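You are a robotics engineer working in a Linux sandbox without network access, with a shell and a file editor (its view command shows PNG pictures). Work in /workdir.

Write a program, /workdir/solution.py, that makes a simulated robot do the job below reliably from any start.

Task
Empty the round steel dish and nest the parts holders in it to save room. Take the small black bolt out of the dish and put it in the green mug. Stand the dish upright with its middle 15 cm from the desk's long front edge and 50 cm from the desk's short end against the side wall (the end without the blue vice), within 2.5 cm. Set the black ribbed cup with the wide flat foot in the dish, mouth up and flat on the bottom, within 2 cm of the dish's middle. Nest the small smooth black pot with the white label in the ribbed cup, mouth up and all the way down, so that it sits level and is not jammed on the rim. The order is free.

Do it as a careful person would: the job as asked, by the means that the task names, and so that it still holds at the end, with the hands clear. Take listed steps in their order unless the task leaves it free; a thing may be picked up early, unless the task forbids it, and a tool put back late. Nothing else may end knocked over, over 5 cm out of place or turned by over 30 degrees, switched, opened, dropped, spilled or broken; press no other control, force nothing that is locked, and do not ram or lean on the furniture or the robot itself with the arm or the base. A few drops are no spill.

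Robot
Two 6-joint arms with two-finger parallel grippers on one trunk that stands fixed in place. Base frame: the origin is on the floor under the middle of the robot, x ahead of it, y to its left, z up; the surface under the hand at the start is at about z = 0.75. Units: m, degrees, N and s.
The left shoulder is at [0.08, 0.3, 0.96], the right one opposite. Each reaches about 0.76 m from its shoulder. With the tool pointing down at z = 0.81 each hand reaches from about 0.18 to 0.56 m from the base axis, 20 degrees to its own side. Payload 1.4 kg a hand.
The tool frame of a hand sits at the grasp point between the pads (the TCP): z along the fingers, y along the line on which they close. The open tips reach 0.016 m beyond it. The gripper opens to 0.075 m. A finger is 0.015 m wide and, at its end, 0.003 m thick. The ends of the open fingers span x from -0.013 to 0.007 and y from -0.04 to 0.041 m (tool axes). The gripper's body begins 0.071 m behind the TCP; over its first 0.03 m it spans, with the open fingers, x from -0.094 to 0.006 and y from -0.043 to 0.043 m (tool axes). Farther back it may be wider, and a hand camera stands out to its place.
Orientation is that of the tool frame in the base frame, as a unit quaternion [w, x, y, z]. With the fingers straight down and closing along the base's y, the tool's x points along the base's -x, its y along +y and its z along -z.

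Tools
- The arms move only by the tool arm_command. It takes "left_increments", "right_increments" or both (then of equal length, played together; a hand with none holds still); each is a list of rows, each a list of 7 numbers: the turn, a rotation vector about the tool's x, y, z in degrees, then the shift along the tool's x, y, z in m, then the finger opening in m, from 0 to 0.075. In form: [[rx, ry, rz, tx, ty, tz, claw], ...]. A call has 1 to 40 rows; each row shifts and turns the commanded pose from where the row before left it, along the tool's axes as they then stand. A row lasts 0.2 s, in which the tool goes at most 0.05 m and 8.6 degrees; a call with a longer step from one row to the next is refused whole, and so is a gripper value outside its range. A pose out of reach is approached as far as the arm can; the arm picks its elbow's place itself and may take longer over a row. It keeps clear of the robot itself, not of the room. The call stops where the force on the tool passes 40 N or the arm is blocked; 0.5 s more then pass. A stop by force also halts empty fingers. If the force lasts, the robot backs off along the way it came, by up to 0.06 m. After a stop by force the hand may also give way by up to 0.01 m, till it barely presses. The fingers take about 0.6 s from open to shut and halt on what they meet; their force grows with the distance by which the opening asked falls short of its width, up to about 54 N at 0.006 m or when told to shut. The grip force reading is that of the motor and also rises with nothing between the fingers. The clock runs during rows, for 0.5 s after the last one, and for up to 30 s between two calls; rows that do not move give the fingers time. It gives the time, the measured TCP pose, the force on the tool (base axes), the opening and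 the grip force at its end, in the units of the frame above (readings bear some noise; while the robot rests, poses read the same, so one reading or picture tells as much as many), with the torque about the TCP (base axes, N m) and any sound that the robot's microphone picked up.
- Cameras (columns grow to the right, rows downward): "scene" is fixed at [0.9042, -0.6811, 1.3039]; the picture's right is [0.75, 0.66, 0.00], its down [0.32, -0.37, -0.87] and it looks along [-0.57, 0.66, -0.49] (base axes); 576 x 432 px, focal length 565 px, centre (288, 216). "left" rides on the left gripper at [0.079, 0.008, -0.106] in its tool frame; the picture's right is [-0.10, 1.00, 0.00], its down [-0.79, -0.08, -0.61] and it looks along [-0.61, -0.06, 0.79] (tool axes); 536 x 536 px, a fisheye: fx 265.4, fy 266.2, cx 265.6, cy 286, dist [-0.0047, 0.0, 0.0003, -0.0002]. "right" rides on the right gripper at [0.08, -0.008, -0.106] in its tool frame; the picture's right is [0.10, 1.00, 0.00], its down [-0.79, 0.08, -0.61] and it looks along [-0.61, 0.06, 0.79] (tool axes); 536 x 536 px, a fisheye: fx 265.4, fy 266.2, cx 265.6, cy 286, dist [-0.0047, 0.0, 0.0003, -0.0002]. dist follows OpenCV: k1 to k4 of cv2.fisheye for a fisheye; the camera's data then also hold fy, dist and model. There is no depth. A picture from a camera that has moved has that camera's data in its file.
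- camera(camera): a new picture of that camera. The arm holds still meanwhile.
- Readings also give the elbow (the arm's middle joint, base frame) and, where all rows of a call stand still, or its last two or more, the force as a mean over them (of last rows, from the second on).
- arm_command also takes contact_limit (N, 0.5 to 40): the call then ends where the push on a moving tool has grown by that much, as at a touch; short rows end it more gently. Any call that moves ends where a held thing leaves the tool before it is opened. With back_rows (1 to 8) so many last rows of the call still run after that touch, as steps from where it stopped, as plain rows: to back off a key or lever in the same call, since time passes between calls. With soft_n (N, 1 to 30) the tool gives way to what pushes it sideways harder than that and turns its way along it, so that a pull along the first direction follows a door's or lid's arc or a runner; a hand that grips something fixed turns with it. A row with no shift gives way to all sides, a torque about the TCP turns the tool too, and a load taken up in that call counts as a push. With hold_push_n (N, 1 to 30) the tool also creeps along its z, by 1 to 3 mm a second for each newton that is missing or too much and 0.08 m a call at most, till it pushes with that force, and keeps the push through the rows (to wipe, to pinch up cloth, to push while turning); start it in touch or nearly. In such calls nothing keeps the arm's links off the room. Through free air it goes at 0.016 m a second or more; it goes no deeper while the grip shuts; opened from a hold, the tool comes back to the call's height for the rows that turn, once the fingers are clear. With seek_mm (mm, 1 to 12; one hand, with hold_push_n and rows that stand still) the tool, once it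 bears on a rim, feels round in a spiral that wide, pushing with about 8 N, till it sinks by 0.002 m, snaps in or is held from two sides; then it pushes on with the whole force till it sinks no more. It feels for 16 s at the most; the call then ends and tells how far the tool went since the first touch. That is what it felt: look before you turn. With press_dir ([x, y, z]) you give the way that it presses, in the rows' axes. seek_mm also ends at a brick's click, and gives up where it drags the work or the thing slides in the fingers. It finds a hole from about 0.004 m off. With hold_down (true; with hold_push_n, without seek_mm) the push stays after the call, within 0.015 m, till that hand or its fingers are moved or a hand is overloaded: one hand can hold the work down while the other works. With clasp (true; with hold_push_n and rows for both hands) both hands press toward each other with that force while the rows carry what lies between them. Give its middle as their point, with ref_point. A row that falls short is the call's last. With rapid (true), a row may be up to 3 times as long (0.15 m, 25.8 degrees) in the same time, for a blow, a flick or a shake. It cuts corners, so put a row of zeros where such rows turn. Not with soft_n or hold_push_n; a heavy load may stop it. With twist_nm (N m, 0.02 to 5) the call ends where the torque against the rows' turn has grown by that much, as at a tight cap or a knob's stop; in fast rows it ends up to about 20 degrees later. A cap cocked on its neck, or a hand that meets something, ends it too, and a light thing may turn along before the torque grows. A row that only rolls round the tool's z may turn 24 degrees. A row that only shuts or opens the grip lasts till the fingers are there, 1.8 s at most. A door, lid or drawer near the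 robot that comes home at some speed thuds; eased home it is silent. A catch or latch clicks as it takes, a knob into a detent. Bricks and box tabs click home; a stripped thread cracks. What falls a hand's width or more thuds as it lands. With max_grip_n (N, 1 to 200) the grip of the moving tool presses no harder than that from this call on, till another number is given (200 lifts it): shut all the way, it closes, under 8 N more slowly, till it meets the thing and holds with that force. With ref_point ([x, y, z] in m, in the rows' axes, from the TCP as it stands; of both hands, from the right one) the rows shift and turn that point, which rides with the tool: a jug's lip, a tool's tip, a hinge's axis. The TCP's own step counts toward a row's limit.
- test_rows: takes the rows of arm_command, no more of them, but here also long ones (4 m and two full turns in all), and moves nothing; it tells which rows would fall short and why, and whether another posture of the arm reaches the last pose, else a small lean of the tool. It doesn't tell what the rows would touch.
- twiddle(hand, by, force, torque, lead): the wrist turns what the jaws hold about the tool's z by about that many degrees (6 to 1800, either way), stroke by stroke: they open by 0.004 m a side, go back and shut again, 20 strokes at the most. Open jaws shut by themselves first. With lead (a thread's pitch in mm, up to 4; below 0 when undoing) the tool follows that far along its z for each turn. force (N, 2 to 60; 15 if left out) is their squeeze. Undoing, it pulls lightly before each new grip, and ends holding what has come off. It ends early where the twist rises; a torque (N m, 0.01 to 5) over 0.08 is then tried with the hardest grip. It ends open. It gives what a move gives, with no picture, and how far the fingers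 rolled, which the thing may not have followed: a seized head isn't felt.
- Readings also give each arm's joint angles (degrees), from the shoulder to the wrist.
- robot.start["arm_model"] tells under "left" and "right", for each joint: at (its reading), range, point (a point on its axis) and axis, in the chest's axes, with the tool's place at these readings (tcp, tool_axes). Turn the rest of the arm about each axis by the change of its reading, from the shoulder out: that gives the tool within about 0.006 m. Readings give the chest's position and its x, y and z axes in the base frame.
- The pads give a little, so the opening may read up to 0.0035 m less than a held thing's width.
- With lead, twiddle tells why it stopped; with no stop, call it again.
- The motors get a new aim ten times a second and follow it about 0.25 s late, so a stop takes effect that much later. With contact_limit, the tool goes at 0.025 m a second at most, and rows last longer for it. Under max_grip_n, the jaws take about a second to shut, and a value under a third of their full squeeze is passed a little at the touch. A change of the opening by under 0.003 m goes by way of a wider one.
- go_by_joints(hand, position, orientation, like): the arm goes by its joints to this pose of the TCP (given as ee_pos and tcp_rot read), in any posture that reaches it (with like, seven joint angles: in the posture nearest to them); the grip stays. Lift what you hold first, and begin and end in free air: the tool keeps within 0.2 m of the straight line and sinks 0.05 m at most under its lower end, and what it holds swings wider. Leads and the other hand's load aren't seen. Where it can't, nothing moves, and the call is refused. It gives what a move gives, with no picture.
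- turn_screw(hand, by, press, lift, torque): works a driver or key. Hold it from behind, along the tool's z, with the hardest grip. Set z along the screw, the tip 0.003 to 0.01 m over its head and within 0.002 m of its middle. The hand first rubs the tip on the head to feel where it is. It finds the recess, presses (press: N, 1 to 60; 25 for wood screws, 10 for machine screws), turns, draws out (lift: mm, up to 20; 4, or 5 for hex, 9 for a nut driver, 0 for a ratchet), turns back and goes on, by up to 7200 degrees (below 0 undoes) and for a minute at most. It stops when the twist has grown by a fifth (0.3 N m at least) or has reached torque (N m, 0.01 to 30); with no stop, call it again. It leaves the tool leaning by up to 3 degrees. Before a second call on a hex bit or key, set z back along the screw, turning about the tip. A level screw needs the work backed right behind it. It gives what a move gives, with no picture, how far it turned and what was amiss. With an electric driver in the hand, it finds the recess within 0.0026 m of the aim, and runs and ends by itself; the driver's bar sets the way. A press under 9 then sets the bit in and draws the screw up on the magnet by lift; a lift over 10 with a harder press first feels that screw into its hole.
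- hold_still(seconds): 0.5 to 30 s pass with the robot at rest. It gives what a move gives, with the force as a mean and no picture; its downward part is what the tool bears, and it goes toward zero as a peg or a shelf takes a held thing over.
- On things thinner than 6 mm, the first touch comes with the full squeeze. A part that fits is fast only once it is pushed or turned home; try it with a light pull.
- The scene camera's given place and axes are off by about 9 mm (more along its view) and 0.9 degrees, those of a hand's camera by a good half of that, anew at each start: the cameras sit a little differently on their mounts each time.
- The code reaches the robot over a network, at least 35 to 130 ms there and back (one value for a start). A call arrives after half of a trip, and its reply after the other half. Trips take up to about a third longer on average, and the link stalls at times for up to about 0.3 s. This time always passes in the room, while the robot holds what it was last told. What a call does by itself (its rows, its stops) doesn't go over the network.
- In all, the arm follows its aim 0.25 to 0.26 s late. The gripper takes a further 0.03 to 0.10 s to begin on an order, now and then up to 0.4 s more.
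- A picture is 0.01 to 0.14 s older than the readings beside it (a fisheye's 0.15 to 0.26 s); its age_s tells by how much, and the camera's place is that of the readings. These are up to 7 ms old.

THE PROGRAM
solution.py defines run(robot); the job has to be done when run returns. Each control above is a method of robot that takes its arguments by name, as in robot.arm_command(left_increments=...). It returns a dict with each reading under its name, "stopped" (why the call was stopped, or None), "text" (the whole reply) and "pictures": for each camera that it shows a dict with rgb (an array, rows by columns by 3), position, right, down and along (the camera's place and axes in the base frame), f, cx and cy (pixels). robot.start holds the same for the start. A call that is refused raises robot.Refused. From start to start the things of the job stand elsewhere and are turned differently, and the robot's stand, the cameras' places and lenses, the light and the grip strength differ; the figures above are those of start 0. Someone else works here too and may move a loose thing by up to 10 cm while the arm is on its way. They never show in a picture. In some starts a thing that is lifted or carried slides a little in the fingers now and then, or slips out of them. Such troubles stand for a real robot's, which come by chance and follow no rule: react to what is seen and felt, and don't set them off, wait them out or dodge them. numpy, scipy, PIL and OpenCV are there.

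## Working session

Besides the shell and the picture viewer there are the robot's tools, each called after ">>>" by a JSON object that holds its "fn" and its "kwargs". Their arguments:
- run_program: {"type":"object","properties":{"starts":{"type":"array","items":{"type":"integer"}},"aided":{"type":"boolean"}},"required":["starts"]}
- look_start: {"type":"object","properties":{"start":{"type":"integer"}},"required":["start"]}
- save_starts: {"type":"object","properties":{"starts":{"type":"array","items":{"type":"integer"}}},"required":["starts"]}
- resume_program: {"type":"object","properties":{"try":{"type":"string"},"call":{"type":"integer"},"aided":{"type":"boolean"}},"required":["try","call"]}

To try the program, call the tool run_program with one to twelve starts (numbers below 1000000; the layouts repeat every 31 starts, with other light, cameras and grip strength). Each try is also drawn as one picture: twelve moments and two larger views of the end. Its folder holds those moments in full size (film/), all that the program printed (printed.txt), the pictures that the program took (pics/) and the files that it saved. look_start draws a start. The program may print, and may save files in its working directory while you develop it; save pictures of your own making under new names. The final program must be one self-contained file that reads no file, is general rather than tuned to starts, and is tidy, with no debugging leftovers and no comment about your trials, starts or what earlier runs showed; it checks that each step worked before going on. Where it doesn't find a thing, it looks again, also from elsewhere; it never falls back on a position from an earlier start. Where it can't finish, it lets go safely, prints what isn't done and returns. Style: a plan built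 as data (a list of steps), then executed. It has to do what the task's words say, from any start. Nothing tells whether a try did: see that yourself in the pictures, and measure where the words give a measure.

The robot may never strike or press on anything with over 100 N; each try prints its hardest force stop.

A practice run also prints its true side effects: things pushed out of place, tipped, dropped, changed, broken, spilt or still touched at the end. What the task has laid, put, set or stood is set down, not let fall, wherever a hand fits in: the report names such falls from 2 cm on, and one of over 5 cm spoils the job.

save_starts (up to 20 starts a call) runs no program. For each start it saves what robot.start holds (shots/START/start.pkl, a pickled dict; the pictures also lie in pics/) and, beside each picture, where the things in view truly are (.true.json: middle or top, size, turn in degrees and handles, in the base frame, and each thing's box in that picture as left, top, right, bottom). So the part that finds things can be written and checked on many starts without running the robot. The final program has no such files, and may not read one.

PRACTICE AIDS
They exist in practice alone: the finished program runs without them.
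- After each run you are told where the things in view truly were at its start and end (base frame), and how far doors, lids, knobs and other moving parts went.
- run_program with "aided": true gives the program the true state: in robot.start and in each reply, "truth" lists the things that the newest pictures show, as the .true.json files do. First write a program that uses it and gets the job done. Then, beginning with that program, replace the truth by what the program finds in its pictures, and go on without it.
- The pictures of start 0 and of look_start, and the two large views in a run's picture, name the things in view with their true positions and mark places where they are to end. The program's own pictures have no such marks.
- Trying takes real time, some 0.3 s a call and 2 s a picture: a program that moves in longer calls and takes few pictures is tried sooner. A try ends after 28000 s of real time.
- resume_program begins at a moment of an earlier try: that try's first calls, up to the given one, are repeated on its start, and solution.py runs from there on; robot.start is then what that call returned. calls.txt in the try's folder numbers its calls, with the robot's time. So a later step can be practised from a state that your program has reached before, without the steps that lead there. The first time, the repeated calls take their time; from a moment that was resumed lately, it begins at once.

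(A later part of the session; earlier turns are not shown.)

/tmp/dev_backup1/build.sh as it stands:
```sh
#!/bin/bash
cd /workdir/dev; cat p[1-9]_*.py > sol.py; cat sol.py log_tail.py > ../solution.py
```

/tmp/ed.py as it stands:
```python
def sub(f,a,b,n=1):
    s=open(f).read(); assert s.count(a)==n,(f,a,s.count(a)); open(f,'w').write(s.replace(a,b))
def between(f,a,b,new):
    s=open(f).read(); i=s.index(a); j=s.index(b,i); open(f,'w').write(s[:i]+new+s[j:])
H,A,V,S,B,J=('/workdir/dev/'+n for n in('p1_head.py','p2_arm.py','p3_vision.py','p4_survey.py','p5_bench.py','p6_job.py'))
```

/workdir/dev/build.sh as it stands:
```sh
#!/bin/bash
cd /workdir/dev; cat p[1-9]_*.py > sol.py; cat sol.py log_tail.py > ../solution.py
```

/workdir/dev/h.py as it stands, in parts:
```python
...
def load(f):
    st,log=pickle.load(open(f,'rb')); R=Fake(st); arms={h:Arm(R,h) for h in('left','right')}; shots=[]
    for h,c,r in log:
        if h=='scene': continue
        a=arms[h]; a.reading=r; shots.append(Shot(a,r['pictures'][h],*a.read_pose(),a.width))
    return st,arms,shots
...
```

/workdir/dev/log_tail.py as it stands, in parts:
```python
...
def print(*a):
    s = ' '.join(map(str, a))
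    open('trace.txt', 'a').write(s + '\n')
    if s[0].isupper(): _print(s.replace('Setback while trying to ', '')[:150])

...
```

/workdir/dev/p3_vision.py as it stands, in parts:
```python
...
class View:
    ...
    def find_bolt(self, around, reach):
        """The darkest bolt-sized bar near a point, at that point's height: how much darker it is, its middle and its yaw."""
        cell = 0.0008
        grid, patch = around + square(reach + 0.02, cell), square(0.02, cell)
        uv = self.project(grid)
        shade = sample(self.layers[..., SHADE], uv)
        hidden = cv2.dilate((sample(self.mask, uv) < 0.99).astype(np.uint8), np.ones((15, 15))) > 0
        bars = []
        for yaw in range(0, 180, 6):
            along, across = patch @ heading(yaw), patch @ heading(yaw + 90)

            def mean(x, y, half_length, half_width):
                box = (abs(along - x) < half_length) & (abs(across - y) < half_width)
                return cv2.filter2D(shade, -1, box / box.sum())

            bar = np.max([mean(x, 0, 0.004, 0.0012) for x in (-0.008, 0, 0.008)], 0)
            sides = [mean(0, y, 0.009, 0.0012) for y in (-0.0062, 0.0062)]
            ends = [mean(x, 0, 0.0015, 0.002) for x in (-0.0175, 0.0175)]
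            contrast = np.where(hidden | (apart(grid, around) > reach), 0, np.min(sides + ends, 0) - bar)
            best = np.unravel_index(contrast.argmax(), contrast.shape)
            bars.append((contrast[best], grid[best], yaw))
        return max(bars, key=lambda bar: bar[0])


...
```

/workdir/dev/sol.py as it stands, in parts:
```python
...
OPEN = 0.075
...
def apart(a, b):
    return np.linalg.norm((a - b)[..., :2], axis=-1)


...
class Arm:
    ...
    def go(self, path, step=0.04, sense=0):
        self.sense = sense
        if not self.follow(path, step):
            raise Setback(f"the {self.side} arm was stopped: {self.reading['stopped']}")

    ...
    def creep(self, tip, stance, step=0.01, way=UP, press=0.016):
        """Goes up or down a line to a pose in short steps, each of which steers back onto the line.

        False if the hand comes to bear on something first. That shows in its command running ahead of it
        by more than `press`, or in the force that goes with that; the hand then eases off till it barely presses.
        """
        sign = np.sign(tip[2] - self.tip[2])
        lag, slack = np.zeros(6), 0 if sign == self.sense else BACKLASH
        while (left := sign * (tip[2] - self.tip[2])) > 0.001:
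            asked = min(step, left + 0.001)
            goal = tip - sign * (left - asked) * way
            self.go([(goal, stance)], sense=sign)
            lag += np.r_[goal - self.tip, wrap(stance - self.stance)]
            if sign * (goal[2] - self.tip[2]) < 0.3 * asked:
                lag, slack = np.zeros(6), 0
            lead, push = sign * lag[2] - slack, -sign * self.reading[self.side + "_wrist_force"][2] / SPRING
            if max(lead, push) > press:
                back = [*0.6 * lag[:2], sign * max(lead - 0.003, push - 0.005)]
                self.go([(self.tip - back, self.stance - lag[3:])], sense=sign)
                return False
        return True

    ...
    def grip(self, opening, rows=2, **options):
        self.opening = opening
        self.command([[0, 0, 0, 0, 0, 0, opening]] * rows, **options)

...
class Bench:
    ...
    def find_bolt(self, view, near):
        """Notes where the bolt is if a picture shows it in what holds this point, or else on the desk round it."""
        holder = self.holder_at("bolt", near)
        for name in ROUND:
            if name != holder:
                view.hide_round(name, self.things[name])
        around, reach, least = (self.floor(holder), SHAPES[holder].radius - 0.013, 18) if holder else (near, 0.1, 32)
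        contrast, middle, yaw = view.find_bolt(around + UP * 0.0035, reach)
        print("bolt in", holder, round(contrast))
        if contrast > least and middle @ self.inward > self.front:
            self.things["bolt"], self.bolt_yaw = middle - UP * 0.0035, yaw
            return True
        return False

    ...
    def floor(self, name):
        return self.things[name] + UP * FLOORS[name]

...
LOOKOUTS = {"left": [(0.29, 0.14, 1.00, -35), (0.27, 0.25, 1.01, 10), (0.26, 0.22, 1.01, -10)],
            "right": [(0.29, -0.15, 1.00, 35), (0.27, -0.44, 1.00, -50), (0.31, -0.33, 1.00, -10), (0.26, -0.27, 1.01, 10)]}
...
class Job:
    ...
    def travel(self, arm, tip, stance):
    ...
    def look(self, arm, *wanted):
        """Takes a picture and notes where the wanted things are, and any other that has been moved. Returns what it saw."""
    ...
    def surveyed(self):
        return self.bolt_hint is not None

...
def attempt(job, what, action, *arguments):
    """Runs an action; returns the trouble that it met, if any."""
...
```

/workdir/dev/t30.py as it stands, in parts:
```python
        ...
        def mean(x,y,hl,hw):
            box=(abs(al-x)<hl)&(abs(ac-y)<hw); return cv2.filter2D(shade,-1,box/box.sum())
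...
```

```bash
cd /workdir && cat dev/p6*; cat log_tail.py dev/log_tail.py 2>/dev/null
```

```text
# Fingertip places and yaws from which the hands see the desk. Each hand waits at its last one.
LOOKOUTS = {"left": [(0.29, 0.14, 1.00, -35), (0.27, 0.25, 1.01, 10), (0.26, 0.22, 1.01, -10)],
            "right": [(0.29, -0.15, 1.00, 35), (0.27, -0.44, 1.00, -50), (0.31, -0.33, 1.00, -10), (0.26, -0.27, 1.01, 10)]}
# How they are shifted from one round of looking to the next.
LOOKOUT_SHIFTS = [(0, 0, 0, 0), (0.035, -0.04, -0.02, 15), (0.01, -0.03, 0.02, -15)]
# The heights and the slants from which the camera looks into the mug, and at things in the open.
VIEWS = {"mug": ((0.235, 0.21), (0, 6, 12)), "open": ((0.2, 0.17), (20, 30, 40))}


class Job:
    def __init__(self, robot):
        self.arms = [Arm(robot, "left"), Arm(robot, "right")]
        self.bench = Bench()
        self.busy = None  # the arm that is out over the desk
        self.rounds, self.survey_shots = 0, []
        self.bolt_hint = None  # where the bolt is likely to be while it is out of sight
        self.unsure = set()  # the things that have slipped out or gone unseen, and have not been set down well since
        self.askew = False  # whether the pot has been seen tilted since it was last let go
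        self.inspected = False

    # Moving and looking

    def travel(self, arm, tip, stance):
        if self.busy is not arm:
            self.park()
        self.busy, self.inspected = arm, False
        path = self.bench.route(arm, tip, stance)
        if path[0][0][2] > arm.tip[2] + 0.005:
            arm.creep(*path[0], step=0.02)
        arm.go(path[1:])
        arm.settle(tip, stance)

    def park(self):
        if arm := self.busy:
            *tip, yaw = LOOKOUTS[arm.side][-1]
            self.travel(arm, np.array(tip), (yaw, 0, 0))
            if arm.opening < OPEN:
                arm.grip(OPEN)
            self.busy = None

    def look_round(self):
        """Pictures from all lookouts."""
        shift, shots = LOOKOUT_SHIFTS[self.rounds % len(LOOKOUT_SHIFTS)], []
        self.rounds += 1
        for arm in self.arms:
            for *tip, yaw in np.add(LOOKOUTS[arm.side], shift):
                self.travel(arm, np.array(tip), (yaw, 0, 0))
                shots.append(arm.snap())
        return shots

    def look(self, arm, *wanted):
        """Takes a picture and notes where the wanted things are, and any other that has been moved. Returns what it saw."""
        bench, view = self.bench, View(arm.snap())
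        held = [name for hand in self.arms if hand.load for name in (hand.load.name, *hand.load.contents)]
        if arm.load:
            self.gauge(arm, view)
            tip, axes = arm.pose()
            view.hide(tip + arm.load_points() @ axes.T)
        seen = set()
        for name, foot in bench.sightings(view, [name for name in ROUND if name not in held]).items():
            if np.linalg.norm(foot - view.place) < 0.48:
                bench.note(name, foot, 0 if name in wanted else 0.01 + 0.08 * apart(foot, view.place))
                seen.add(name)
        if "pot" in wanted and (foot := view.fit_askew("pot", bench.things["pot"])) is not None:
            bench.note("pot", foot)
            seen.add("pot")
            self.askew = True
        if "bolt" in wanted and bench.find_bolt(view, bench.things.get("bolt", self.bolt_hint)):
            seen.add("bolt")
        return seen

    def sight(self, arm, *names):
        """Sees these things from close by, if need be from higher up. Failing that, the waiting hand looks whether one has been moved."""
        before, missing = dict(self.bench.things), set(names) - self.look(arm, *names)
        if missing:
            arm.creep(arm.tip + UP * 0.035, arm.stance, step=0.02)
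            missing -= self.look(arm, *missing)
        for name in missing:
            self.look(next(other for other in self.arms if other is not arm))
            if not self.bench.within(before[name], name, 0.02):
                raise Moved(f"the {name} is not where it was")
            raise Setback(f"the {name} was not seen from close by")

    def gauge(self, arm, view):
        """Notes where a held cup or pot sits in the fingers."""
        if arm.load.name in ("cup", "pot"):
            (tip, axes), foot = arm.pose(), arm.load_foot()
            fits = [fit for name in (NESTS if arm.load.contents else [arm.load.name])
                    for fit in view.find_round(name, foot, 0.015, lambda *_: foot[2]) if np.linalg.norm(fit.foot - foot) < 0.02]
            print("gauge", fits and np.round((max(fits, key=merit).foot - foot) * 1000))
            if fits:
                foot = max(fits, key=merit).foot
                arm.load = arm.load._replace(foot=(foot - tip) @ axes)
            if arm.load.name == "pot" and view.fit_askew("pot", foot) is not None:
                self.askew = True

    def approach(self, arm, name, offset, stance, heights):
        """Brings the fingertips down over a point that lies at an offset from a thing, with a look at each height."""
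        bench = self.bench
        for height, go, leeway in zip(heights, (self.travel, Arm.creep), (0.025, 0.015)):
            aim = bench.things[name]
            go(arm, aim + offset + UP * height, stance)
            self.sight(arm, name)
            if not bench.within(aim, name, leeway):
                raise Moved(f"the {name} is not where it was")

    # Taking and setting down

    def take(self, arm, name, stance):
        bench = self.bench
        offset, way = grip_offset(name, stance), way_out(name, stance)
        if arm.opening != SPREAD[name]:
            arm.grip(SPREAD[name])
        self.approach(arm, name, offset + 0.035 * (way - UP), stance, (HOVER, 0.038))
        tip = bench.things[name] + offset
        if name == "bolt":
            if abs(wrap(2 * (stance[0] - bench.bolt_yaw))) > 90:
                raise Moved("the bolt has turned")
            arm.touch_down(tip, stance)
            arm.grip(0.012)
            arm.touch_down(tip, stance)
        elif not arm.creep(tip, stance, way=way) and arm.tip[2] > tip[2] + 0.005:
            raise Setback(f"the fingers landed on something before they were round the {name}")
        arm.grip(0.0)
        tip, axes = arm.pose()
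        foot = bench.things[name] + (tip - offset - bench.things[name]) * [1, 1, 0]
        arm.load = Load(name, (foot - tip) @ axes, hull_of(name) @ axes, bench.contents(name), stance)
        if not arm.holds:
            self.release(arm)
            raise Setback(f"the fingers did not get hold of the {name}")
        arm.creep(tip + UP * 0.018, stance)
        if name in ("cup", "pot"):
            self.look(arm)

    def release(self, arm):
        """Opens the fingers and draws them up clear of the thing."""
        name, stance = arm.load.name, arm.stance
        self.bench.note(name, arm.load_foot())
        self.unsure -= {name, *arm.load.contents}
        self.askew &= name != "pot"
        arm.load = None
        arm.grip(SPREAD[name])
        tip, way = arm.tip, way_out(name, stance)
        arm.creep(tip + 0.03 * way, stance, way=way)
        arm.creep(tip + 0.03 * way + UP * 0.03, stance, step=0.02)

    def aim_into(self, arm, holder, stance):
        """Holds the load over a holder and looks. Returns where the fingertips will be once it stands in there."""
        self.approach(arm, holder, UP * FLOORS[holder] - axes_of(stance) @ arm.load.foot, stance, (0.05,))
        return self.bench.floor(holder) - axes_of(stance) @ arm.load.foot

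    def set_down(self, arm, holder, target, stance):
        name = arm.load.name
        if holder == "cup":
            self.nest(arm, stance)
        else:
            if holder:
                # The more the hand leans, the farther outward it pushes what it sets down.
                tip = self.aim_into(arm, holder, stance) - 0.0002 * stance[1] * heading(bearing(target - arm.base))
            else:
                tip = target - axes_of(stance) @ arm.load.foot
                self.travel(arm, tip + UP * 0.025, stance)
            if not arm.touch_down(tip, stance) or arm.tip[2] > tip[2] + 0.018:
                raise Setback(f"the {name} did not come to stand where it should")
            print("set", name, np.round((arm.tip - tip) * 1000))
        self.release(arm)
        self.confirm(arm, name, [other for other in HOLDERS[name] if self.bench.within(target, other, 0.03)])

    def nest(self, arm, stance):
        """Lowers the pot into the cup. While it comes to bear on the rim, it is lifted and aimed anew, a little to one side."""
        for nudge in [0 * UP, *0.0015 * heading(stance[0] + np.array([180, 0, 90, -90]))]:
            tip = self.aim_into(arm, "cup", stance) + nudge
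            if self.askew:
                raise Moved("the pot hangs askew in the fingers")
            arm.creep(tip + UP * 0.026, stance, step=0.006, press=0.011)
            for _ in range(2):
                arm.creep(tip - UP * 0.012, stance, step=0.004, press=0.011)
                print("rim", np.round((arm.tip - tip) * 1000))
                if arm.tip[2] < tip[2] + 0.01:
                    return
        raise Setback("the pot did not go down into the cup")

    def confirm(self, arm, name, holders):
        """Sees a thing stand upright where it was set down, and what holds it; if need be from another place."""
        self.unsure.add(name)
        if (missing := {name, *holders} - self.look(arm, name, *holders)) and not self.askew:
            if view := best_view(self.bench, [arm], self.bench.things[name], *VIEWS["open"]):
                self.travel(*view)
            self.sight(arm, *missing)
        if name == "pot" and self.askew:
            raise Moved("the pot sits askew")
        self.unsure.discard(name)

    def drop_in_mug(self, arm, stance):
        """Reaches into the mug as far as the fingers fit, and lets go of the bolt."""
        bench, offset = self.bench, dip_offset(stance)
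        self.approach(arm, "mug", offset, stance, (HOVER, 0.068))
        tip = bench.things["mug"] + offset
        if arm.creep(tip + UP * 0.016, stance):
            arm.creep(tip, stance, step=0.005, press=0.008)
        if arm.tip[2] > tip[2] + 0.01:
            raise Setback("the fingers did not get down into the mug")
        arm.load = None
        self.unsure.discard("bolt")
        self.lose_bolt(bench.floor("mug"))
        arm.grip(0.011, rows=3)
        arm.grip(0.0)
        arm.creep(tip + UP * 0.03, stance, step=0.007)
        arm.creep(tip + UP * HOVER, stance, step=0.02)
        self.look(arm, "mug")

    def lose_bolt(self, hint):
        self.bench.things.pop("bolt", None)
        self.bolt_hint = hint

    def play(self, name, move):
        print(name, move.arm.side, round(move.cost, 1), move.pick, move.place)
        holder = self.bench.holder_at(name, move.target)
        if not move.arm.load:
            self.take(move.arm, name, move.pick)
        if name == "dish":
            move = move._replace(target=move.target + self.bench.meet_halfway())
        if holder and not self.bench.within(move.target, holder, 0.025):
            raise Moved(f"the {holder} is not where it was")
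        if holder == "mug":
            self.drop_in_mug(move.arm, move.place)
        else:
            self.set_down(move.arm, holder, move.target, move.place)

    def free_hands(self, but=None):
        """Sets whatever a hand holds down at a free place."""
        for arm in self.arms:
            if arm.load and arm.load.name != but:
                self.play(arm.load.name, move_aside(self.bench, self.arms, arm.load.name))

    # The plan's steps and their checks

    def survey(self):
        self.survey_shots += self.look_round()
        self.bench.read_survey(self.survey_shots)
        self.bolt_hint = self.bench.floor("dish")

    def surveyed(self):
        return self.bolt_hint is not None

    def find_bolt(self):
        """Looks into the dish, into the mug and over the desk, beginning where the bolt is likeliest to be."""
        bench, hint = self.bench, self.bolt_hint
        left_in_mug = bench.holder_at("bolt", hint) == "mug" and "bolt" not in self.unsure
        desk = hint * [1, 1, 0] + UP * DESK + np.vstack([circle(0.05, count=3), circle(0.16, count=4)])
        places = [bench.floor("dish"), bench.floor("mug"), *(place for place in desk if not (left_in_mug or bench.holder_at("bolt", place)))]
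        for place in sorted(places, key=lambda place: apart(place, hint)):
            holder = bench.holder_at("bolt", place)
            if view := best_view(bench, self.arms, place, *VIEWS["mug" if holder == "mug" else "open"]):
                self.travel(*view)
                self.bolt_hint = place
                if "bolt" in self.look(view[0], "bolt", holder):
                    return
        self.bolt_hint = hint
        if not left_in_mug:
            raise Setback("the bolt was not seen")
        print("The bolt was let go inside the mug, but does not show in it.")
        bench.things["bolt"] = bench.floor("mug")

    def bolt_found(self):
        return "bolt" in self.bench.things

    def clear_spot(self):
        name = self.bench.in_the_way()[0]
        self.free_hands(but=name)
        self.play(name, move_aside(self.bench, self.arms, name))

    def spot_clear(self):
        return not self.bench.in_the_way() or self.placed("dish")

    def target(self, name):
        return self.bench.spot if name == "dish" else self.bench.floor(HOLDERS[name][0])

    def bring(self, name):
        """Carries a thing to where it belongs.

        It goes to a free place first if no one hand reaches both places, or if it has to be stood level again.
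        """
        bench, target = self.bench, self.target(name)
        self.free_hands(but=name)
        move = None if name == "pot" and self.askew else direct_move(bench, self.arms, name, target)
        self.play(name, move or move_aside(bench, self.arms, name, target))

    def placed(self, name):
        held = {arm.load.name for arm in self.arms if arm.load}
        if name in held | self.unsure - {"bolt"} or name == "pot" and self.askew:
            return False
        in_use = name == "dish" and (held or self.bench.contents("dish"))
        return self.bench.within(self.target(name), name, 0.02 if in_use else LEEWAY[name])

    def inspect(self):
        self.park()
        for arm in self.arms:
            self.look(arm)
        self.inspected = True

    def is_inspected(self):
        return self.inspected

    def recover(self):
        """After a setback: draws back, sets down what is still held, and looks where everything is."""
        if not self.surveyed():
            return
        if arm := self.busy:
            self.bench.mishaps.append((arm, arm.tip, arm.stance))
        self.let_go()
        self.bench.locate([View(shot) for shot in self.look_round()])

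    def let_go(self):
        bench, arm = self.bench, self.busy
        if arm is None:
            return
        if arm.load and not arm.holds:
            name, foot, arm.load = arm.load.name, arm.load_foot(), None
            foot[2] = bench.support(name, foot)
            self.unsure.add(name)
            if name == "bolt":
                self.lose_bolt(foot)
            else:
                bench.note(name, foot)
        arm.creep(arm.tip + UP * max(0.03, DESK + 0.06 - arm.tip[2]), arm.stance)
        self.free_hands()


LEEWAY = {"bolt": 0.032, "dish": 0.012, "cup": 0.014, "pot": 0.006}  # how far from its target a thing may be seen
TRIES = 8

# A step is taken, with its arguments, while its check fails, provided that the steps it needs are done.
Step = namedtuple("Step", "key text action check arguments needs")
PLAN = [
    Step("survey", "survey the desk", Job.survey, Job.surveyed, (), ()),
    Step("find", "see where the bolt is", Job.find_bolt, Job.bolt_found, (), ("survey",)),
    Step("bolt", "put the bolt in the mug", Job.bring, Job.placed, ("bolt",), ("find",)),
    Step("clear", "clear the dish's spot", Job.clear_spot, Job.spot_clear, (), ("bolt",)),
    Step("dish", "stand the dish on its spot", Job.bring, Job.placed, ("dish",), ("clear",)),
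    Step("cup", "set the ribbed cup in the dish", Job.bring, Job.placed, ("cup",), ("dish",)),
    Step("pot", "nest the pot in the cup", Job.bring, Job.placed, ("pot",), ("cup",)),
    Step("inspect", "draw back and look over the result", Job.inspect, Job.is_inspected, (), ("survey",)),
]


def steps_done(job):
    done = set()
    for step in PLAN:
        if done.issuperset(step.needs) and step.check(job, *step.arguments):
            done.add(step.key)
    return done


def attempt(job, what, action, *arguments):
    """Runs an action; returns the trouble that it met, if any."""
    try:
        action(job, *arguments)
    except Exception as trouble:
        print(f"Setback while trying to {what}: {trouble}")
        return trouble
    return None


def run(robot):
    job, tries = Job(robot), Counter()
    while True:
        done = steps_done(job)
        step = next((step for step in PLAN if step.key not in done and done.issuperset(step.needs) and tries[step] < TRIES), None)
        if step is None:
            break
        tries[step] += 1
        trouble = attempt(job, step.text, step.action, *step.arguments)
        if trouble and not isinstance(trouble, Moved):
            attempt(job, "recover", Job.recover)
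    attempt(job, "let go", Job.let_go)
    attempt(job, "draw back", Job.park)
    print("\n".join(f"Not done: {step.text}" for step in PLAN if step.key not in done) or "All done.")


import pickle as _pickle, sys as _sys, copy as _copy
class _Logged:
    def __init__(s, robot):
        s._r, s.start, s.Refused, s.log, s.last, s.calls = robot, robot.start, robot.Refused, [], robot.start, []
    def __getattr__(s, name):
        def call(**k):
            r = getattr(s._r, name)(**k)
            f, where, arm = _sys._getframe(1), [], None
            while f and f.f_code.co_name != 'run':
                where.append(f.f_code.co_name)
                if isinstance(f.f_locals.get('self'), Arm): arm = f.f_locals['self']
                f = f.f_back
            where = '/'.join(w for w in where[::-1] if w not in ('command', 'follow', 'go', 'snap'))
            state = dict(where=where, side=arm and arm.side, cal=arm and (arm.wrist_error.copy(), arm.camera_place.copy()), load=arm and arm.load and (arm.load.name, arm.load_points(), arm.load.foot))
            if name == 'camera': s.log.append((k['camera'], len(s.calls), {**s.last, **r, **state, 'things': _copy.deepcopy(JOB.bench.things), 'spot': JOB.bench.spot if JOB.surveyed() else 0 * UP}))
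            elif 'time' in r: s.last = r
            s.calls.append((name, k, {**{a: b for a, b in r.items() if a not in ('pictures',)}, **state}))
            return r
        return call
_run, _init = run, Job.__init__
def _i(self, robot):
    global JOB
    JOB = self; _init(self, robot)
Job.__init__ = _i
def run(robot):
    LOG = _Logged(robot)
    try: _run(LOG)
    finally:
        _pickle.dump((robot.start, LOG.log), open('log.pkl', 'wb')); _pickle.dump(LOG.calls, open('calls.pkl', 'wb'))
_print = print
def print(*a):
    s = ' '.join(map(str, a))
    open('trace.txt', 'a').write(s + '\n')
    if s[0].isupper(): _print(s.replace('Setback while trying to ', '')[:150])

_attempt = attempt
def attempt(job, what, action, *arguments):
    t = _attempt(job, what, action, *arguments)
    if t is not None and not isinstance(t, Setback):
        import traceback; _print('CRASH', ''.join(traceback.format_exception(t))[-900:])
    return t
```

```bash
cd /workdir && cat dev/calls.py; ls runs; python3 - <<'EOF'
import pickle,glob,re,collections
c=collections.Counter(); ex={}
for f in sorted(glob.glob('runs/0(1[789]|20)*/**/calls.pkl',recursive=True)+glob.glob('runs/019*/**/calls.pkl',recursive=True)+glob.glob('runs/020*/**/calls.pkl',recursive=True)):
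    for name,k,r in pickle.load(open(f,'rb')):
        if name!='arm_command': continue
        t=r['text']
        for line in t.split('\n'):
            if re.match(r'^(time|left_|right_|chest)',line): continue
            key=re.sub(r'[-\d.]+','#',line)
            c[key]+=1; ex[key]=(f,line,r['where'],r['stopped'])
for k,v in c.most_common(20): print(v,ex[k])
EOF
```

```text
from h import *
C=pickle.load(open(sys.argv[1]+'/calls.pkl','rb')); st,_=pickle.load(open(sys.argv[1]+'/log.pkl','rb')); R=Fake(st); arms={h:Arm(R,h) for h in('left','right')}
a0,a1=(int(sys.argv[2]),int(sys.argv[3])) if len(sys.argv)>2 else (0,9999); k=-1
for i,(n,kw,r) in enumerate(C):
    if n=='camera': k+=1
    if not a0<=i<a1: continue
    w='/'.join(r['where'].split('/')[-3:])
    if n=='camera': print(i,'PIC',k,w); continue
    h=r['side']; a=arms[h]; a.reading=r; a.wrist_error=r['cal'][0]; rows=np.array(kw.get(h+'_increments',[[0]*7]))
    d=rows[:,3:6].sum(0)@a.read_pose()[1].T
    print(i,h[0],w[-34:].ljust(34),'d',(d*1000).round(0).astype(int),'tip',a.tip*1000,a.stance,'w%.1f'%(a.width*1000),'F',np.round(r[h+'_wrist_force']).astype(int),(r['stopped'] or '')[:70])
003_start4
004_start0
005_start0
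005_start1
005_start2
006_start0
006_start1
006_start2
007_start1
008_start10
008_start20
008_start3
008_start4
008_start6
008_start8
009_start0
010_start0
010_start3
011_start0
011_start3
012_start11
012_start3
012_start4
012_start5
012_start7
012_start9
013_start9
014_start9
015_start9
016_start9
017_start12
017_start13
017_start14
017_start3
017_start4
017_start5
018_start15
018_start16
018_start17
018_start18
018_start19
018_start21
018_start22
018_start23
019_start24
019_start25
019_start26
019_start27
019_start28
019_start29
019_start30
019_start31
019_start32
019_start33
019_start37
019_start41
020_start35
020_start37
020_start38
020_start39
020_start40
020_start41
020_start42
020_start51
2385 ('runs/020_start51/calls.pkl', "left joints allow a turn about the tool's z of: [0.0, 0.0]", 'attempt/attempt/inspect/park/travel', None)
2022 ('runs/020_start51/calls.pkl', "right joints allow a turn about the tool's z of: [130.0, -120.0]", 'attempt/attempt/bring/play/take/approach/travel/park/grip', None)
50 ('runs/019_start41/calls.pkl', 'stops so far: 1', 'attempt/attempt/inspect/park/travel/settle', None)
33 ('runs/020_start51/calls.pkl', 'right hand out of reach, approached as far as the arm can: row 6 (row 6: joint 4 at its end (1 is at the shoulder); short by 0.002 m and 4.0 degrees)', 'attempt/attempt/find_bolt/travel', None)
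28 ('runs/020_start39/calls.pkl', 'left hand out of reach, approached as far as the arm can: row 1 (row 1: joint 4 at its end (1 is at the shoulder); short by 0.006 m and 1.0 degrees)', 'attempt/attempt/inspect/park/travel/settle', None)
22 ('runs/020_start42/calls.pkl', 'left hand out of reach, approached as far as the arm can: row 2 (row 2: the arm would meet the other arm; short by 0.005 m and 1.0 degrees)', 'attempt/attempt/bring/play/take/creep', None)
5 ('runs/020_start37/calls.pkl', 'right hand out of reach, approached as far as the arm can: row 1 (row 1: the arm would meet the other arm; short by 0.02 m and 0.0 degrees)', 'attempt/attempt/bring/play/set_down/release/creep', None)
4 ('runs/019_start41/calls.pkl', 'the left forearm leant on something, up to 30 N', 'attempt/attempt/recover/look_round/travel/settle', 'stopped in row 1 (left hand): the arm was blocked (forearm on something outside); the commanded pose is now the measured one')
4 ('runs/020_start35/calls.pkl', "right hand out of reach, approached as far as the arm can: row 1 (row 1: the arm would meet the robot's body; short by 0.018 m and 7.0 degrees)", 'attempt/attempt/find_bolt/travel/settle', None)
1 ('runs/019_start41/calls.pkl', 'stopped in row 1 (left hand): the arm was blocked (forearm on something outside); the commanded pose is now the measured one', 'attempt/attempt/recover/look_round/travel/settle', 'stopped in row 1 (left hand): the arm was blocked (forearm on something outside); the commanded pose is now the measured one')
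1 ('runs/020_start35/calls.pkl', 'stopped in row 1 (right hand): the held thing left the tool; the commanded pose is now the measured one', 'attempt/attempt/bring/play/set_down/travel/settle', 'stopped in row 1 (right hand): the held thing left the tool; the commanded pose is now the measured one')
```

```bash
cd /workdir && python3 - <<'EOF'
import pickle,glob,re,collections
import numpy as np
np.set_printoptions(precision=3,suppress=True)
for f in sorted(glob.glob('runs/01[789]*/calls.pkl')+glob.glob('runs/020*/calls.pkl')):
    last=None
    for i,(name,k,r) in enumerate(pickle.load(open(f,'rb'))):
        if name!='arm_command': continue
        for line in r['text'].split('\n'):
            if 'out of reach' in line:
                why=re.search(r'\(row \d+: ([^;]*); (.*)\)',line)
                key=(why.group(1),r['where'].replace('attempt/',''))
                if key!=last: print(f[5:-10],i,line[0],why.group(1)[:32],why.group(2)[9:],key[1][-40:],np.array(r['left_ee_pos']),np.array(r['right_ee_pos']))
                last=key
EOF
```

```text
017_start12 82 r joint 4 at its end (1 is at the  0.004 m and 7.0 degrees find_bolt/travel [0.264 0.219 1.028] [ 0.556 -0.371  0.896]
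017_start14 273 l joint 4 at its end (1 is at the  0.018 m and 3.0 degrees recover/look_round/travel [0.378 0.127 1.008] [ 0.268 -0.269  1.026]
017_start14 274 l joint 4 at its end (1 is at the  0.01 m and 2.0 degrees recover/look_round/travel/settle [0.371 0.124 1.014] [ 0.268 -0.269  1.026]
017_start14 278 l joint 4 at its end (1 is at the  0.004 m and 0.0 degrees recover/look_round/travel/creep [0.363 0.122 1.016] [ 0.268 -0.269  1.026]
017_start14 289 l joint 4 at its end (1 is at the  0.02 m and 7.0 degrees recover/look_round/travel [0.354 0.141 1.024] [ 0.268 -0.269  1.026]
017_start14 290 l joint 4 at its end (1 is at the  0.01 m and 3.0 degrees recover/look_round/travel/settle [0.344 0.162 1.025] [ 0.268 -0.269  1.026]
017_start14 294 l joint 4 at its end (1 is at the  0.009 m and 0.0 degrees recover/look_round/travel/creep [0.332 0.184 1.03 ] [ 0.268 -0.269  1.026]
017_start14 299 l joint 4 at its end (1 is at the  0.014 m and 2.0 degrees recover/look_round/travel [0.322 0.188 1.032] [ 0.268 -0.269  1.026]
017_start14 300 l joint 4 at its end (1 is at the  0.009 m and 3.0 degrees recover/look_round/travel/settle [0.321 0.188 1.032] [ 0.268 -0.269  1.026]
017_start14 306 r joint 4 at its end (1 is at the  0.01 m and 1.0 degrees recover/look_round/travel [0.265 0.218 1.029] [ 0.295 -0.238  1.03 ]
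017_start14 307 r joint 4 at its end (1 is at the  0.018 m and 2.0 degrees recover/look_round/travel/settle [0.265 0.218 1.029] [ 0.306 -0.224  1.029]
017_start14 311 r joint 4 at its end (1 is at the  0.02 m and 6.0 degrees recover/look_round/travel [0.265 0.218 1.029] [ 0.331 -0.247  1.029]
017_start14 312 r joint 4 at its end (1 is at the  0.01 m and 3.0 degrees recover/look_round/travel/settle [0.265 0.218 1.029] [ 0.325 -0.351  1.028]
017_start14 316 r joint 4 at its end (1 is at the  0.009 m and 3.0 degrees recover/look_round/travel [0.265 0.218 1.029] [ 0.323 -0.392  1.029]
017_start14 317 r joint 4 at its end (1 is at the  0.008 m and 2.0 degrees recover/look_round/travel/settle [0.265 0.218 1.029] [ 0.327 -0.386  1.029]
017_start14 321 r joint 4 at its end (1 is at the  0.01 m and 3.0 degrees recover/look_round/travel [0.265 0.218 1.029] [ 0.335 -0.373  1.027]
017_start14 322 r joint 4 at its end (1 is at the  0.009 m and 3.0 degrees recover/look_round/travel/settle [0.265 0.218 1.029] [ 0.33  -0.363  1.03 ]
017_start3 88 r joint 4 at its end (1 is at the  0.007 m and 1.0 degrees /take/approach/travel/park/travel/settle [0.265 0.219 1.027] [ 0.268 -0.267  1.021]
017_start3 126 l the arm can't take that pose fro 0.0 m and 4.0 degrees bring/play/set_down/release/grip [0.531 0.211 0.774] [ 0.266 -0.269  1.021]
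017_start3 230 l joint 4 at its end (1 is at the  0.009 m and 1.0 degrees inspect/park/travel [0.276 0.218 1.029] [ 0.265 -0.269  1.022]
017_start3 231 l joint 4 at its end (1 is at the  0.007 m and 2.0 degrees inspect/park/travel/settle [0.271 0.219 1.027] [ 0.265 -0.269  1.022]
017_start4 31 r joint 4 at its end (1 is at the  0.019 m and 5.0 degrees survey/look_round/travel [0.267 0.216 1.027] [ 0.265 -0.269  1.024]
017_start4 32 r joint 4 at its end (1 is at the  0.01 m and 2.0 degrees survey/look_round/travel/settle [0.267 0.216 1.027] [ 0.341 -0.124  0.999]
017_start4 127 r joint 4 at its end (1 is at the  0.008 m and 2.0 degrees recover/look_round/travel/park/travel [0.265 0.217 1.027] [ 0.277 -0.264  1.03 ]
017_start4 130 l joint 4 at its end (1 is at the  0.02 m and 6.0 degrees recover/look_round/travel [0.306 0.158 1.032] [ 0.265 -0.268  1.023]
017_start4 131 l joint 4 at its end (1 is at the  0.016 m and 4.0 degrees recover/look_round/travel/settle [0.311 0.146 1.03 ] [ 0.264 -0.269  1.023]
017_start4 135 l joint 4 at its end (1 is at the  0.008 m and 3.0 degrees recover/look_round/travel [0.319 0.14  1.03 ] [ 0.264 -0.269  1.023]
017_start4 136 l joint 4 at its end (1 is at the  0.017 m and 7.0 degrees recover/look_round/travel/settle [0.317 0.172 1.033] [ 0.264 -0.268  1.023]
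017_start4 140 l joint 4 at its end (1 is at the  0.011 m and 4.0 degrees recover/look_round/travel [0.316 0.193 1.037] [ 0.264 -0.269  1.023]
017_start4 141 l joint 4 at its end (1 is at the  0.005 m and 2.0 degrees recover/look_round/travel/settle [0.313 0.192 1.037] [ 0.264 -0.269  1.023]
017_start4 146 r joint 4 at its end (1 is at the  0.02 m and 2.0 degrees recover/look_round/travel [0.264 0.219 1.03 ] [ 0.264 -0.269  1.023]
017_start4 147 r joint 4 at its end (1 is at the  0.01 m and 1.0 degrees recover/look_round/travel/settle [0.264 0.219 1.03 ] [ 0.278 -0.249  1.025]
017_start4 151 r joint 4 at its end (1 is at the  0.009 m and 3.0 degrees recover/look_round/travel [0.264 0.219 1.03 ] [ 0.308 -0.249  1.025]
017_start4 152 r joint 4 at its end (1 is at the  0.02 m and 6.0 degrees recover/look_round/travel/settle [0.264 0.219 1.03 ] [ 0.313 -0.305  1.024]
017_start4 156 r joint 4 at its end (1 is at the  0.015 m and 1.0 degrees recover/look_round/travel [0.264 0.219 1.03 ] [ 0.313 -0.352  1.026]
017_start4 157 r joint 4 at its end (1 is at the  0.008 m and 1.0 degrees recover/look_round/travel/settle [0.264 0.219 1.03 ] [ 0.318 -0.354  1.026]
017_start4 161 r joint 4 at its end (1 is at the  0.006 m and 0.0 degrees recover/look_round/travel/creep [0.264 0.219 1.03 ] [ 0.324 -0.355  1.025]
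017_start4 167 r joint 4 at its end (1 is at the  0.01 m and 2.0 degrees recover/look_round/travel [0.264 0.219 1.03 ] [ 0.321 -0.346  1.023]
017_start4 168 r joint 4 at its end (1 is at the  0.014 m and 4.0 degrees recover/look_round/travel/settle [0.264 0.219 1.03 ] [ 0.321 -0.342  1.024]
018_start15 342 l joint 4 at its end (1 is at the  0.015 m and 4.0 degrees recover/look_round/travel [0.365 0.091 1.033] [ 0.268 -0.268  1.026]
018_start15 343 l joint 4 at its end (1 is at the  0.012 m and 3.0 degrees recover/look_round/travel/settle [0.36  0.093 1.033] [ 0.268 -0.268  1.026]
018_start15 347 l joint 4 at its end (1 is at the  0.009 m and 3.0 degrees recover/look_round/travel [0.339 0.159 1.039] [ 0.268 -0.268  1.026]
018_start15 348 l joint 4 at its end (1 is at the  0.009 m and 3.0 degrees recover/look_round/travel/settle [0.329 0.184 1.04 ] [ 0.268 -0.268  1.026]
018_start15 352 l joint 4 at its end (1 is at the  0.011 m and 5.0 degrees recover/look_round/travel [0.322 0.199 1.041] [ 0.268 -0.268  1.026]
018_start15 353 l joint 4 at its end (1 is at the  0.005 m and 3.0 degrees recover/look_round/travel/settle [0.316 0.198 1.04 ] [ 0.268 -0.268  1.026]
018_start15 359 r joint 4 at its end (1 is at the  0.01 m and 1.0 degrees recover/look_round/travel [0.266 0.22  1.024] [ 0.32  -0.208  1.035]
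018_start15 360 r joint 4 at its end (1 is at the  0.008 m and 1.0 degrees recover/look_round/travel/settle [0.266 0.22  1.024] [ 0.324 -0.199  1.034]
018_start15 364 r joint 4 at its end (1 is at the  0.01 m and 3.0 degrees recover/look_round/travel [0.266 0.22  1.024] [ 0.355 -0.247  1.031]
018_start15 365 r joint 4 at its end (1 is at the  0.02 m and 5.0 degrees recover/look_round/travel/settle [0.266 0.22  1.024] [ 0.317 -0.437  1.034]
018_start15 369 r joint 4 at its end (1 is at the  0.018 m and 6.0 degrees recover/look_round/travel [0.266 0.22  1.024] [ 0.33  -0.431  1.031]
018_start15 370 r joint 4 at its end (1 is at the  0.01 m and 3.0 degrees recover/look_round/travel/settle [0.266 0.22  1.024] [ 0.345 -0.388  1.031]
018_start15 374 r joint 4 at its end (1 is at the  0.009 m and 2.0 degrees recover/look_round/travel [0.266 0.22  1.024] [ 0.351 -0.362  1.031]
018_start15 375 r joint 4 at its end (1 is at the  0.019 m and 5.0 degrees recover/look_round/travel/settle [0.266 0.22  1.024] [ 0.327 -0.33   1.038]
018_start16 125 l the arm can't take that pose fro 0.0 m and 3.0 degrees bring/play/set_down/release/grip [0.456 0.069 0.776] [ 0.268 -0.269  1.025]
018_start16 232 l joint 4 at its end (1 is at the  0.01 m and 1.0 degrees inspect/park/travel [0.277 0.215 1.03 ] [ 0.267 -0.269  1.025]
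018_start21 116 r the arm can't take that pose fro 0.0 m and 3.0 degrees bring/play/set_down/release/grip [0.264 0.22  1.026] [0.449 0.064 0.777]
018_start21 124 r joint 4 at its end (1 is at the  0.009 m and 2.0 degrees ng/play/take/approach/travel/park/travel [0.264 0.22  1.026] [ 0.276 -0.265  1.029]
018_start21 125 r joint 4 at its end (1 is at the  0.006 m and 1.0 degrees /take/approach/travel/park/travel/settle [0.264 0.22  1.026] [ 0.27  -0.267  1.027]
018_start21 188 r joint 4 at its end (1 is at the  0.011 m and 2.0 degrees recover/look_round/travel [0.27  0.219 1.026] [ 0.338 -0.127  1.   ]
018_start22 119 r the arm would meet the other arm 0.011 m and 0.0 degrees bring/play/set_down/release/creep [0.266 0.219 1.027] [0.406 0.09  0.841]
019_start24 85 r joint 4 at its end (1 is at the  0.009 m and 2.0 degrees ng/play/take/approach/travel/park/travel [0.266 0.219 1.027] [ 0.294 -0.264  1.023]
019_start26 88 l the arm would meet the other arm 0.006 m and 1.0 degrees bring/play/take/approach/travel [ 0.383 -0.088  0.882] [ 0.268 -0.266  1.025]
019_start26 92 l the arm would meet the other arm 0.005 m and 0.0 degrees bring/play/take/approach/creep [ 0.383 -0.101  0.857] [ 0.268 -0.266  1.025]
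019_start27 71 r joint 4 at its end (1 is at the  0.011 m and 2.0 degrees recover/look_round/travel [0.27  0.218 1.027] [ 0.332 -0.148  1.004]
019_start27 72 r joint 4 at its end (1 is at the  0.019 m and 4.0 degrees recover/look_round/travel/settle [0.269 0.218 1.027] [ 0.338 -0.134  1.   ]
019_start27 148 r joint 4 at its end (1 is at the  0.009 m and 3.0 degrees ng/play/take/approach/travel/park/travel [0.268 0.219 1.026] [ 0.278 -0.265  1.026]
019_start27 149 r joint 4 at its end (1 is at the  0.006 m and 2.0 degrees /take/approach/travel/park/travel/settle [0.268 0.219 1.026] [ 0.272 -0.268  1.024]
019_start30 85 r joint 4 at its end (1 is at the  0.005 m and 1.0 degrees ng/play/take/approach/travel/park/travel [0.265 0.219 1.028] [ 0.289 -0.261  1.022]
019_start30 86 r joint 4 at its end (1 is at the  0.013 m and 3.0 degrees /take/approach/travel/park/travel/settle [0.265 0.219 1.028] [ 0.278 -0.265  1.024]
019_start37 121 r the arm would meet the other arm 0.011 m and 0.0 degrees bring/play/set_down/release/creep [0.266 0.219 1.027] [0.407 0.097 0.84 ]
019_start37 126 r the arm would meet the other arm 0.005 m and 1.0 degrees y/take/approach/travel/park/travel/creep [0.266 0.219 1.027] [0.408 0.1   0.842]
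019_start37 285 l joint 4 at its end (1 is at the  0.01 m and 2.0 degrees recover/look_round/travel/park/travel [0.293 0.232 1.023] [ 0.266 -0.269  1.024]
019_start37 351 l joint 4 at its end (1 is at the  0.018 m and 2.0 degrees inspect/park/travel [0.283 0.207 1.03 ] [ 0.264 -0.271  1.026]
019_start37 352 l joint 4 at its end (1 is at the  0.01 m and 2.0 degrees inspect/park/travel/settle [0.273 0.213 1.027] [ 0.264 -0.271  1.026]
020_start35 47 r the arm would meet the robot's b 0.014 m and 5.0 degrees find_bolt/travel [0.263 0.221 1.026] [ 0.236 -0.355  0.877]
020_start35 48 r the arm would meet the robot's b 0.02 m and 7.0 degrees find_bolt/travel/settle [0.263 0.221 1.026] [ 0.235 -0.355  0.876]
020_start35 65 r joint 4 at its end (1 is at the  0.008 m and 2.0 degrees recover/look_round/travel/park/travel [0.263 0.221 1.026] [ 0.278 -0.314  1.016]
020_start35 67 l joint 4 at its end (1 is at the  0.011 m and 3.0 degrees recover/look_round/travel [0.295 0.14  1.031] [ 0.267 -0.269  1.025]
020_start35 68 l joint 4 at its end (1 is at the  0.01 m and 3.0 degrees recover/look_round/travel/settle [0.297 0.133 1.03 ] [ 0.267 -0.269  1.025]
020_start35 72 l joint 4 at its end (1 is at the  0.009 m and 3.0 degrees recover/look_round/travel [0.299 0.145 1.033] [ 0.267 -0.269  1.025]
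020_start35 73 l joint 4 at its end (1 is at the  0.019 m and 8.0 degrees recover/look_round/travel/settle [0.294 0.183 1.037] [ 0.267 -0.269  1.025]
020_start35 77 l joint 4 at its end (1 is at the  0.011 m and 5.0 degrees recover/look_round/travel [0.289 0.198 1.038] [ 0.266 -0.269  1.025]
020_start35 78 l joint 4 at its end (1 is at the  0.006 m and 3.0 degrees recover/look_round/travel/settle [0.286 0.196 1.039] [ 0.266 -0.269  1.025]
020_start35 84 r joint 4 at its end (1 is at the  0.018 m and 2.0 degrees recover/look_round/travel [0.265 0.221 1.028] [ 0.266 -0.268  1.025]
020_start35 85 r joint 4 at its end (1 is at the  0.02 m and 2.0 degrees recover/look_round/travel/settle [0.265 0.22  1.028] [ 0.272 -0.25   1.026]
020_start35 89 r joint 4 at its end (1 is at the  0.02 m and 6.0 degrees recover/look_round/travel [0.265 0.22  1.028] [ 0.293 -0.239  1.026]
020_start35 90 r joint 4 at its end (1 is at the  0.011 m and 3.0 degrees recover/look_round/travel/settle [0.265 0.22  1.028] [ 0.293 -0.308  1.026]
020_start35 94 r joint 4 at its end (1 is at the  0.019 m and 1.0 degrees recover/look_round/travel [0.265 0.22  1.028] [ 0.289 -0.353  1.028]
020_start35 95 r joint 4 at its end (1 is at the  0.014 m and 1.0 degrees recover/look_round/travel/settle [0.265 0.221 1.028] [ 0.294 -0.353  1.027]
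020_start35 99 r joint 4 at its end (1 is at the  0.016 m and 5.0 degrees recover/look_round/travel [0.265 0.22  1.028] [ 0.301 -0.354  1.026]
020_start35 100 r joint 4 at its end (1 is at the  0.008 m and 3.0 degrees recover/look_round/travel/settle [0.265 0.22  1.028] [ 0.299 -0.348  1.027]
020_start35 104 r joint 4 at its end (1 is at the  0.013 m and 4.0 degrees find_bolt/travel [0.264 0.221 1.027] [ 0.291 -0.334  1.027]
020_start35 188 r joint 4 at its end (1 is at the  0.009 m and 2.0 degrees recover/look_round/travel/park/travel [0.264 0.221 1.027] [ 0.277 -0.264  1.028]
020_start35 203 r joint 4 at its end (1 is at the  0.024 m and 6.0 degrees recover/look_round/travel [0.264 0.218 1.026] [ 0.295 -0.146  1.016]
020_start35 209 r joint 4 at its end (1 is at the  0.007 m and 1.0 degrees recover/look_round/travel/settle [0.265 0.219 1.027] [ 0.27  -0.27   1.024]
020_start37 120 r the arm would meet the other arm 0.008 m and 0.0 degrees bring/play/set_down/release/creep [0.266 0.219 1.027] [0.406 0.097 0.829]
020_start39 85 l the arm would meet the other arm 0.014 m and 2.0 degrees bring/play/take/approach/travel [ 0.384 -0.085  0.886] [ 0.266 -0.27   1.026]
020_start39 86 l the arm would meet the other arm 0.013 m and 2.0 degrees bring/play/take/approach/travel/settle [ 0.384 -0.085  0.886] [ 0.266 -0.27   1.027]
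020_start39 90 l the arm would meet the other arm 0.015 m and 3.0 degrees bring/play/take/approach/creep [ 0.384 -0.085  0.886] [ 0.266 -0.271  1.027]
020_start39 96 l the arm would meet the other arm 0.014 m and 6.0 degrees bring/play/take/creep [ 0.378 -0.083  0.896] [ 0.265 -0.271  1.027]
020_start39 103 l joint 4 at its end (1 is at the  0.009 m and 2.0 degrees recover/look_round/travel [0.351 0.057 0.982] [ 0.265 -0.271  1.027]
020_start39 104 l joint 4 at its end (1 is at the  0.016 m and 3.0 degrees recover/look_round/travel/settle [0.343 0.071 0.987] [ 0.265 -0.271  1.027]
020_start39 113 l joint 4 at its end (1 is at the  0.009 m and 3.0 degrees recover/look_round/travel/park/travel [0.298 0.186 1.014] [ 0.265 -0.271  1.027]
020_start39 114 l joint 4 at its end (1 is at the  0.016 m and 4.0 degrees ver/look_round/travel/park/travel/settle [0.285 0.196 1.018] [ 0.265 -0.271  1.027]
020_start39 278 l joint 4 at its end (1 is at the  0.007 m and 1.0 degrees inspect/park/travel [0.289 0.207 1.025] [ 0.267 -0.269  1.027]
020_start39 279 l joint 4 at its end (1 is at the  0.013 m and 2.0 degrees inspect/park/travel/settle [0.277 0.213 1.023] [ 0.267 -0.269  1.027]
020_start42 87 l the arm would meet the other arm 0.017 m and 3.0 degrees bring/play/take/approach/travel [ 0.387 -0.081  0.888] [ 0.267 -0.27   1.025]
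020_start42 88 l the arm would meet the other arm 0.013 m and 2.0 degrees bring/play/take/approach/travel/settle [ 0.387 -0.081  0.888] [ 0.267 -0.27   1.025]
020_start42 92 l the arm would meet the other arm 0.022 m and 4.0 degrees bring/play/take/approach/creep [ 0.387 -0.081  0.888] [ 0.266 -0.271  1.025]
020_start42 98 l the arm would meet the other arm 0.005 m and 1.0 degrees bring/play/take/creep [ 0.377 -0.074  0.906] [ 0.266 -0.271  1.026]
020_start51 82 r joint 4 at its end (1 is at the  0.002 m and 4.0 degrees find_bolt/travel [0.264 0.218 1.027] [ 0.569 -0.39   0.912]
```

```bash
cd /workdir && python3 - <<'EOF'
exec(open('/tmp/ed.py').read())
sub(J,'''# Fingertip places and yaws from which the hands see the desk. Each hand waits at its last one.
''','''# Fingertip places and yaws from which the hands see the desk, and at which they wait out of each other's way.
''')
sub(J,'''# How they are shifted from one round of looking to the next.
LOOKOUT_SHIFTS = [(0, 0, 0, 0), (0.035, -0.04, -0.02, 15), (0.01, -0.03, 0.02, -15)]''','''RESTS = {"left": (0.28, 0.33, 0.99, -20), "right": (0.28, -0.35, 0.99, 20)}
# How the lookouts are shifted from one round of looking to the next.
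LOOKOUT_SHIFTS = [(0, 0, 0, 0), (0.035, -0.04, -0.02, 15), (0.02, -0.03, -0.035, -15)]''')
sub(J,'''        if self.busy is not arm:
            self.park()
''','''        if self.busy not in (arm, None):
            self.park(self.busy)
''')
between(J,'    def park(self):','    def look_round','''    def visit(self, arm, station):
        *tip, yaw = station
        self.travel(arm, np.array(tip), (yaw, 0, 0))

    def park(self, arm):
        """Brings a hand to its rest, or to its last lookout if the wall may be too near for that."""
        bench, rest = self.bench, RESTS[arm.side]
        self.visit(arm, rest if self.surveyed() and bench.end - bench.along @ rest[:3] > 0.2 else LOOKOUTS[arm.side][-1])
        if arm.opening < OPEN and not arm.load:
            arm.grip(OPEN)
        self.busy = None

    def draw_back(self):
        for arm in sorted(self.arms, key=lambda arm: arm is not self.busy):
            self.park(arm)

''')
sub(J,'''            for *tip, yaw in np.add(LOOKOUTS[arm.side], shift):
                self.travel(arm, np.array(tip), (yaw, 0, 0))
''','''            for lookout in np.add(LOOKOUTS[arm.side], shift):
                self.visit(arm, lookout)
''')
sub(J,'''        self.bolt_hint = self.bench.floor("dish")

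''','''        self.bolt_hint = self.bench.floor("dish")
        self.draw_back()

''')
sub(J,'''        self.park()
        for arm in self.arms:
            self.look(arm)
''','''        for arm in self.arms:
            self.visit(arm, LOOKOUTS[arm.side][-1])
            self.look(arm)
''')
sub(J,'attempt(job, "draw back", Job.park)','attempt(job, "draw back", Job.draw_back)')
sub(J,'''        for place in sorted(places, key=lambda place: apart(place, hint)):
''','''        places.sort(key=lambda place: apart(place, hint))
        for place in [places[0], *places]:
''')
sub(J,'''                if "bolt" in self.look(view[0], "bolt", holder):
                    return
''','''                if "bolt" in self.look(view[0], "bolt", holder):
                    return
                bench.mishaps.append(view)
''')
sub(J,'beginning where the bolt is likeliest to be."""','beginning with two looks where the bolt is likeliest to be."""')
sub(A,'''                back = [*0.6 * lag[:2], sign * max(lead - 0.003, push - 0.005)]
                self.go([(self.tip - back, self.stance - lag[3:])], sense=sign)
''','''                if "out of reach" not in self.reading["text"]:
                    back = [*0.6 * lag[:2], sign * max(lead - 0.003, push - 0.005)]
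                    self.go([(self.tip - back, self.stance - lag[3:])], sense=sign)
''')
sub(V,'''            bar = np.max([mean(x, 0, 0.004, 0.0012) for x in (-0.008, 0, 0.008)], 0)
''','''            bar = mean(0, 0, 0.012, 0.0012)
''')
sub(B,'SHAPES[holder].radius - 0.013, 18) if holder else (near, 0.1, 32)','SHAPES[holder].radius - 0.013, 17) if holder else (near, 0.1, 36)')
EOF
bash dev/build.sh; cat dev/ev.py
```

```text
# summary of aided runs: end errors and unexplained moves
from h import *
for run in sys.argv[1:]:
    n=int(run.split('start')[1]); G=truth(n); st,log=pickle.load(open(run+'/log.pkl','rb')); last={}; ev=[]
    for i,(h,c,r) in enumerate(log):
        for t in r.get('truth',[]):
            k=NAMES.get(t['name'])
            if k in('bolt','mug','dish','cup','pot'):
                p=np.array(t['centre'])
                if k in last and apart(p,last[k][0])>0.012 and not (r['load'] and r['load'][0]==k) and not any(w in r['where'] for w in('set_down','drop_in')) and not (k=='bolt' and i<15 and p[2]<.762):
                    ev.append(f"{i}:{k} {np.round((p-last[k][0])*1000).astype(int).tolist()} t{t['tilt']}")
                last[k]=(p,t['tilt'])
    d=last['dish'][0]-G['goal']; f=lambda v:np.round([v@G['inward']*1000,v@np.cross(UP,G['inward'])*1000]).astype(int).tolist()
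    sp=f(log[-1][2]['spot']-G['goal']) if 'spot' in log[-1][2] else None
    print(run[5:],'dish',f(d),'spot',sp,'cup %.0f'%(apart(last['cup'][0],last['dish'][0])*1000),'pot %.0f z%.0f t%d'%(apart(last['cup'][0],last['pot'][0])*1000,(last['pot'][0][2]-.781)*1000,last['pot'][1]),'bolt %.0f z%.0f'%(apart(last['bolt'][0],last['mug'][0])*1000,last['bolt'][0][2]*1000),'|','; '.join(ev))
```

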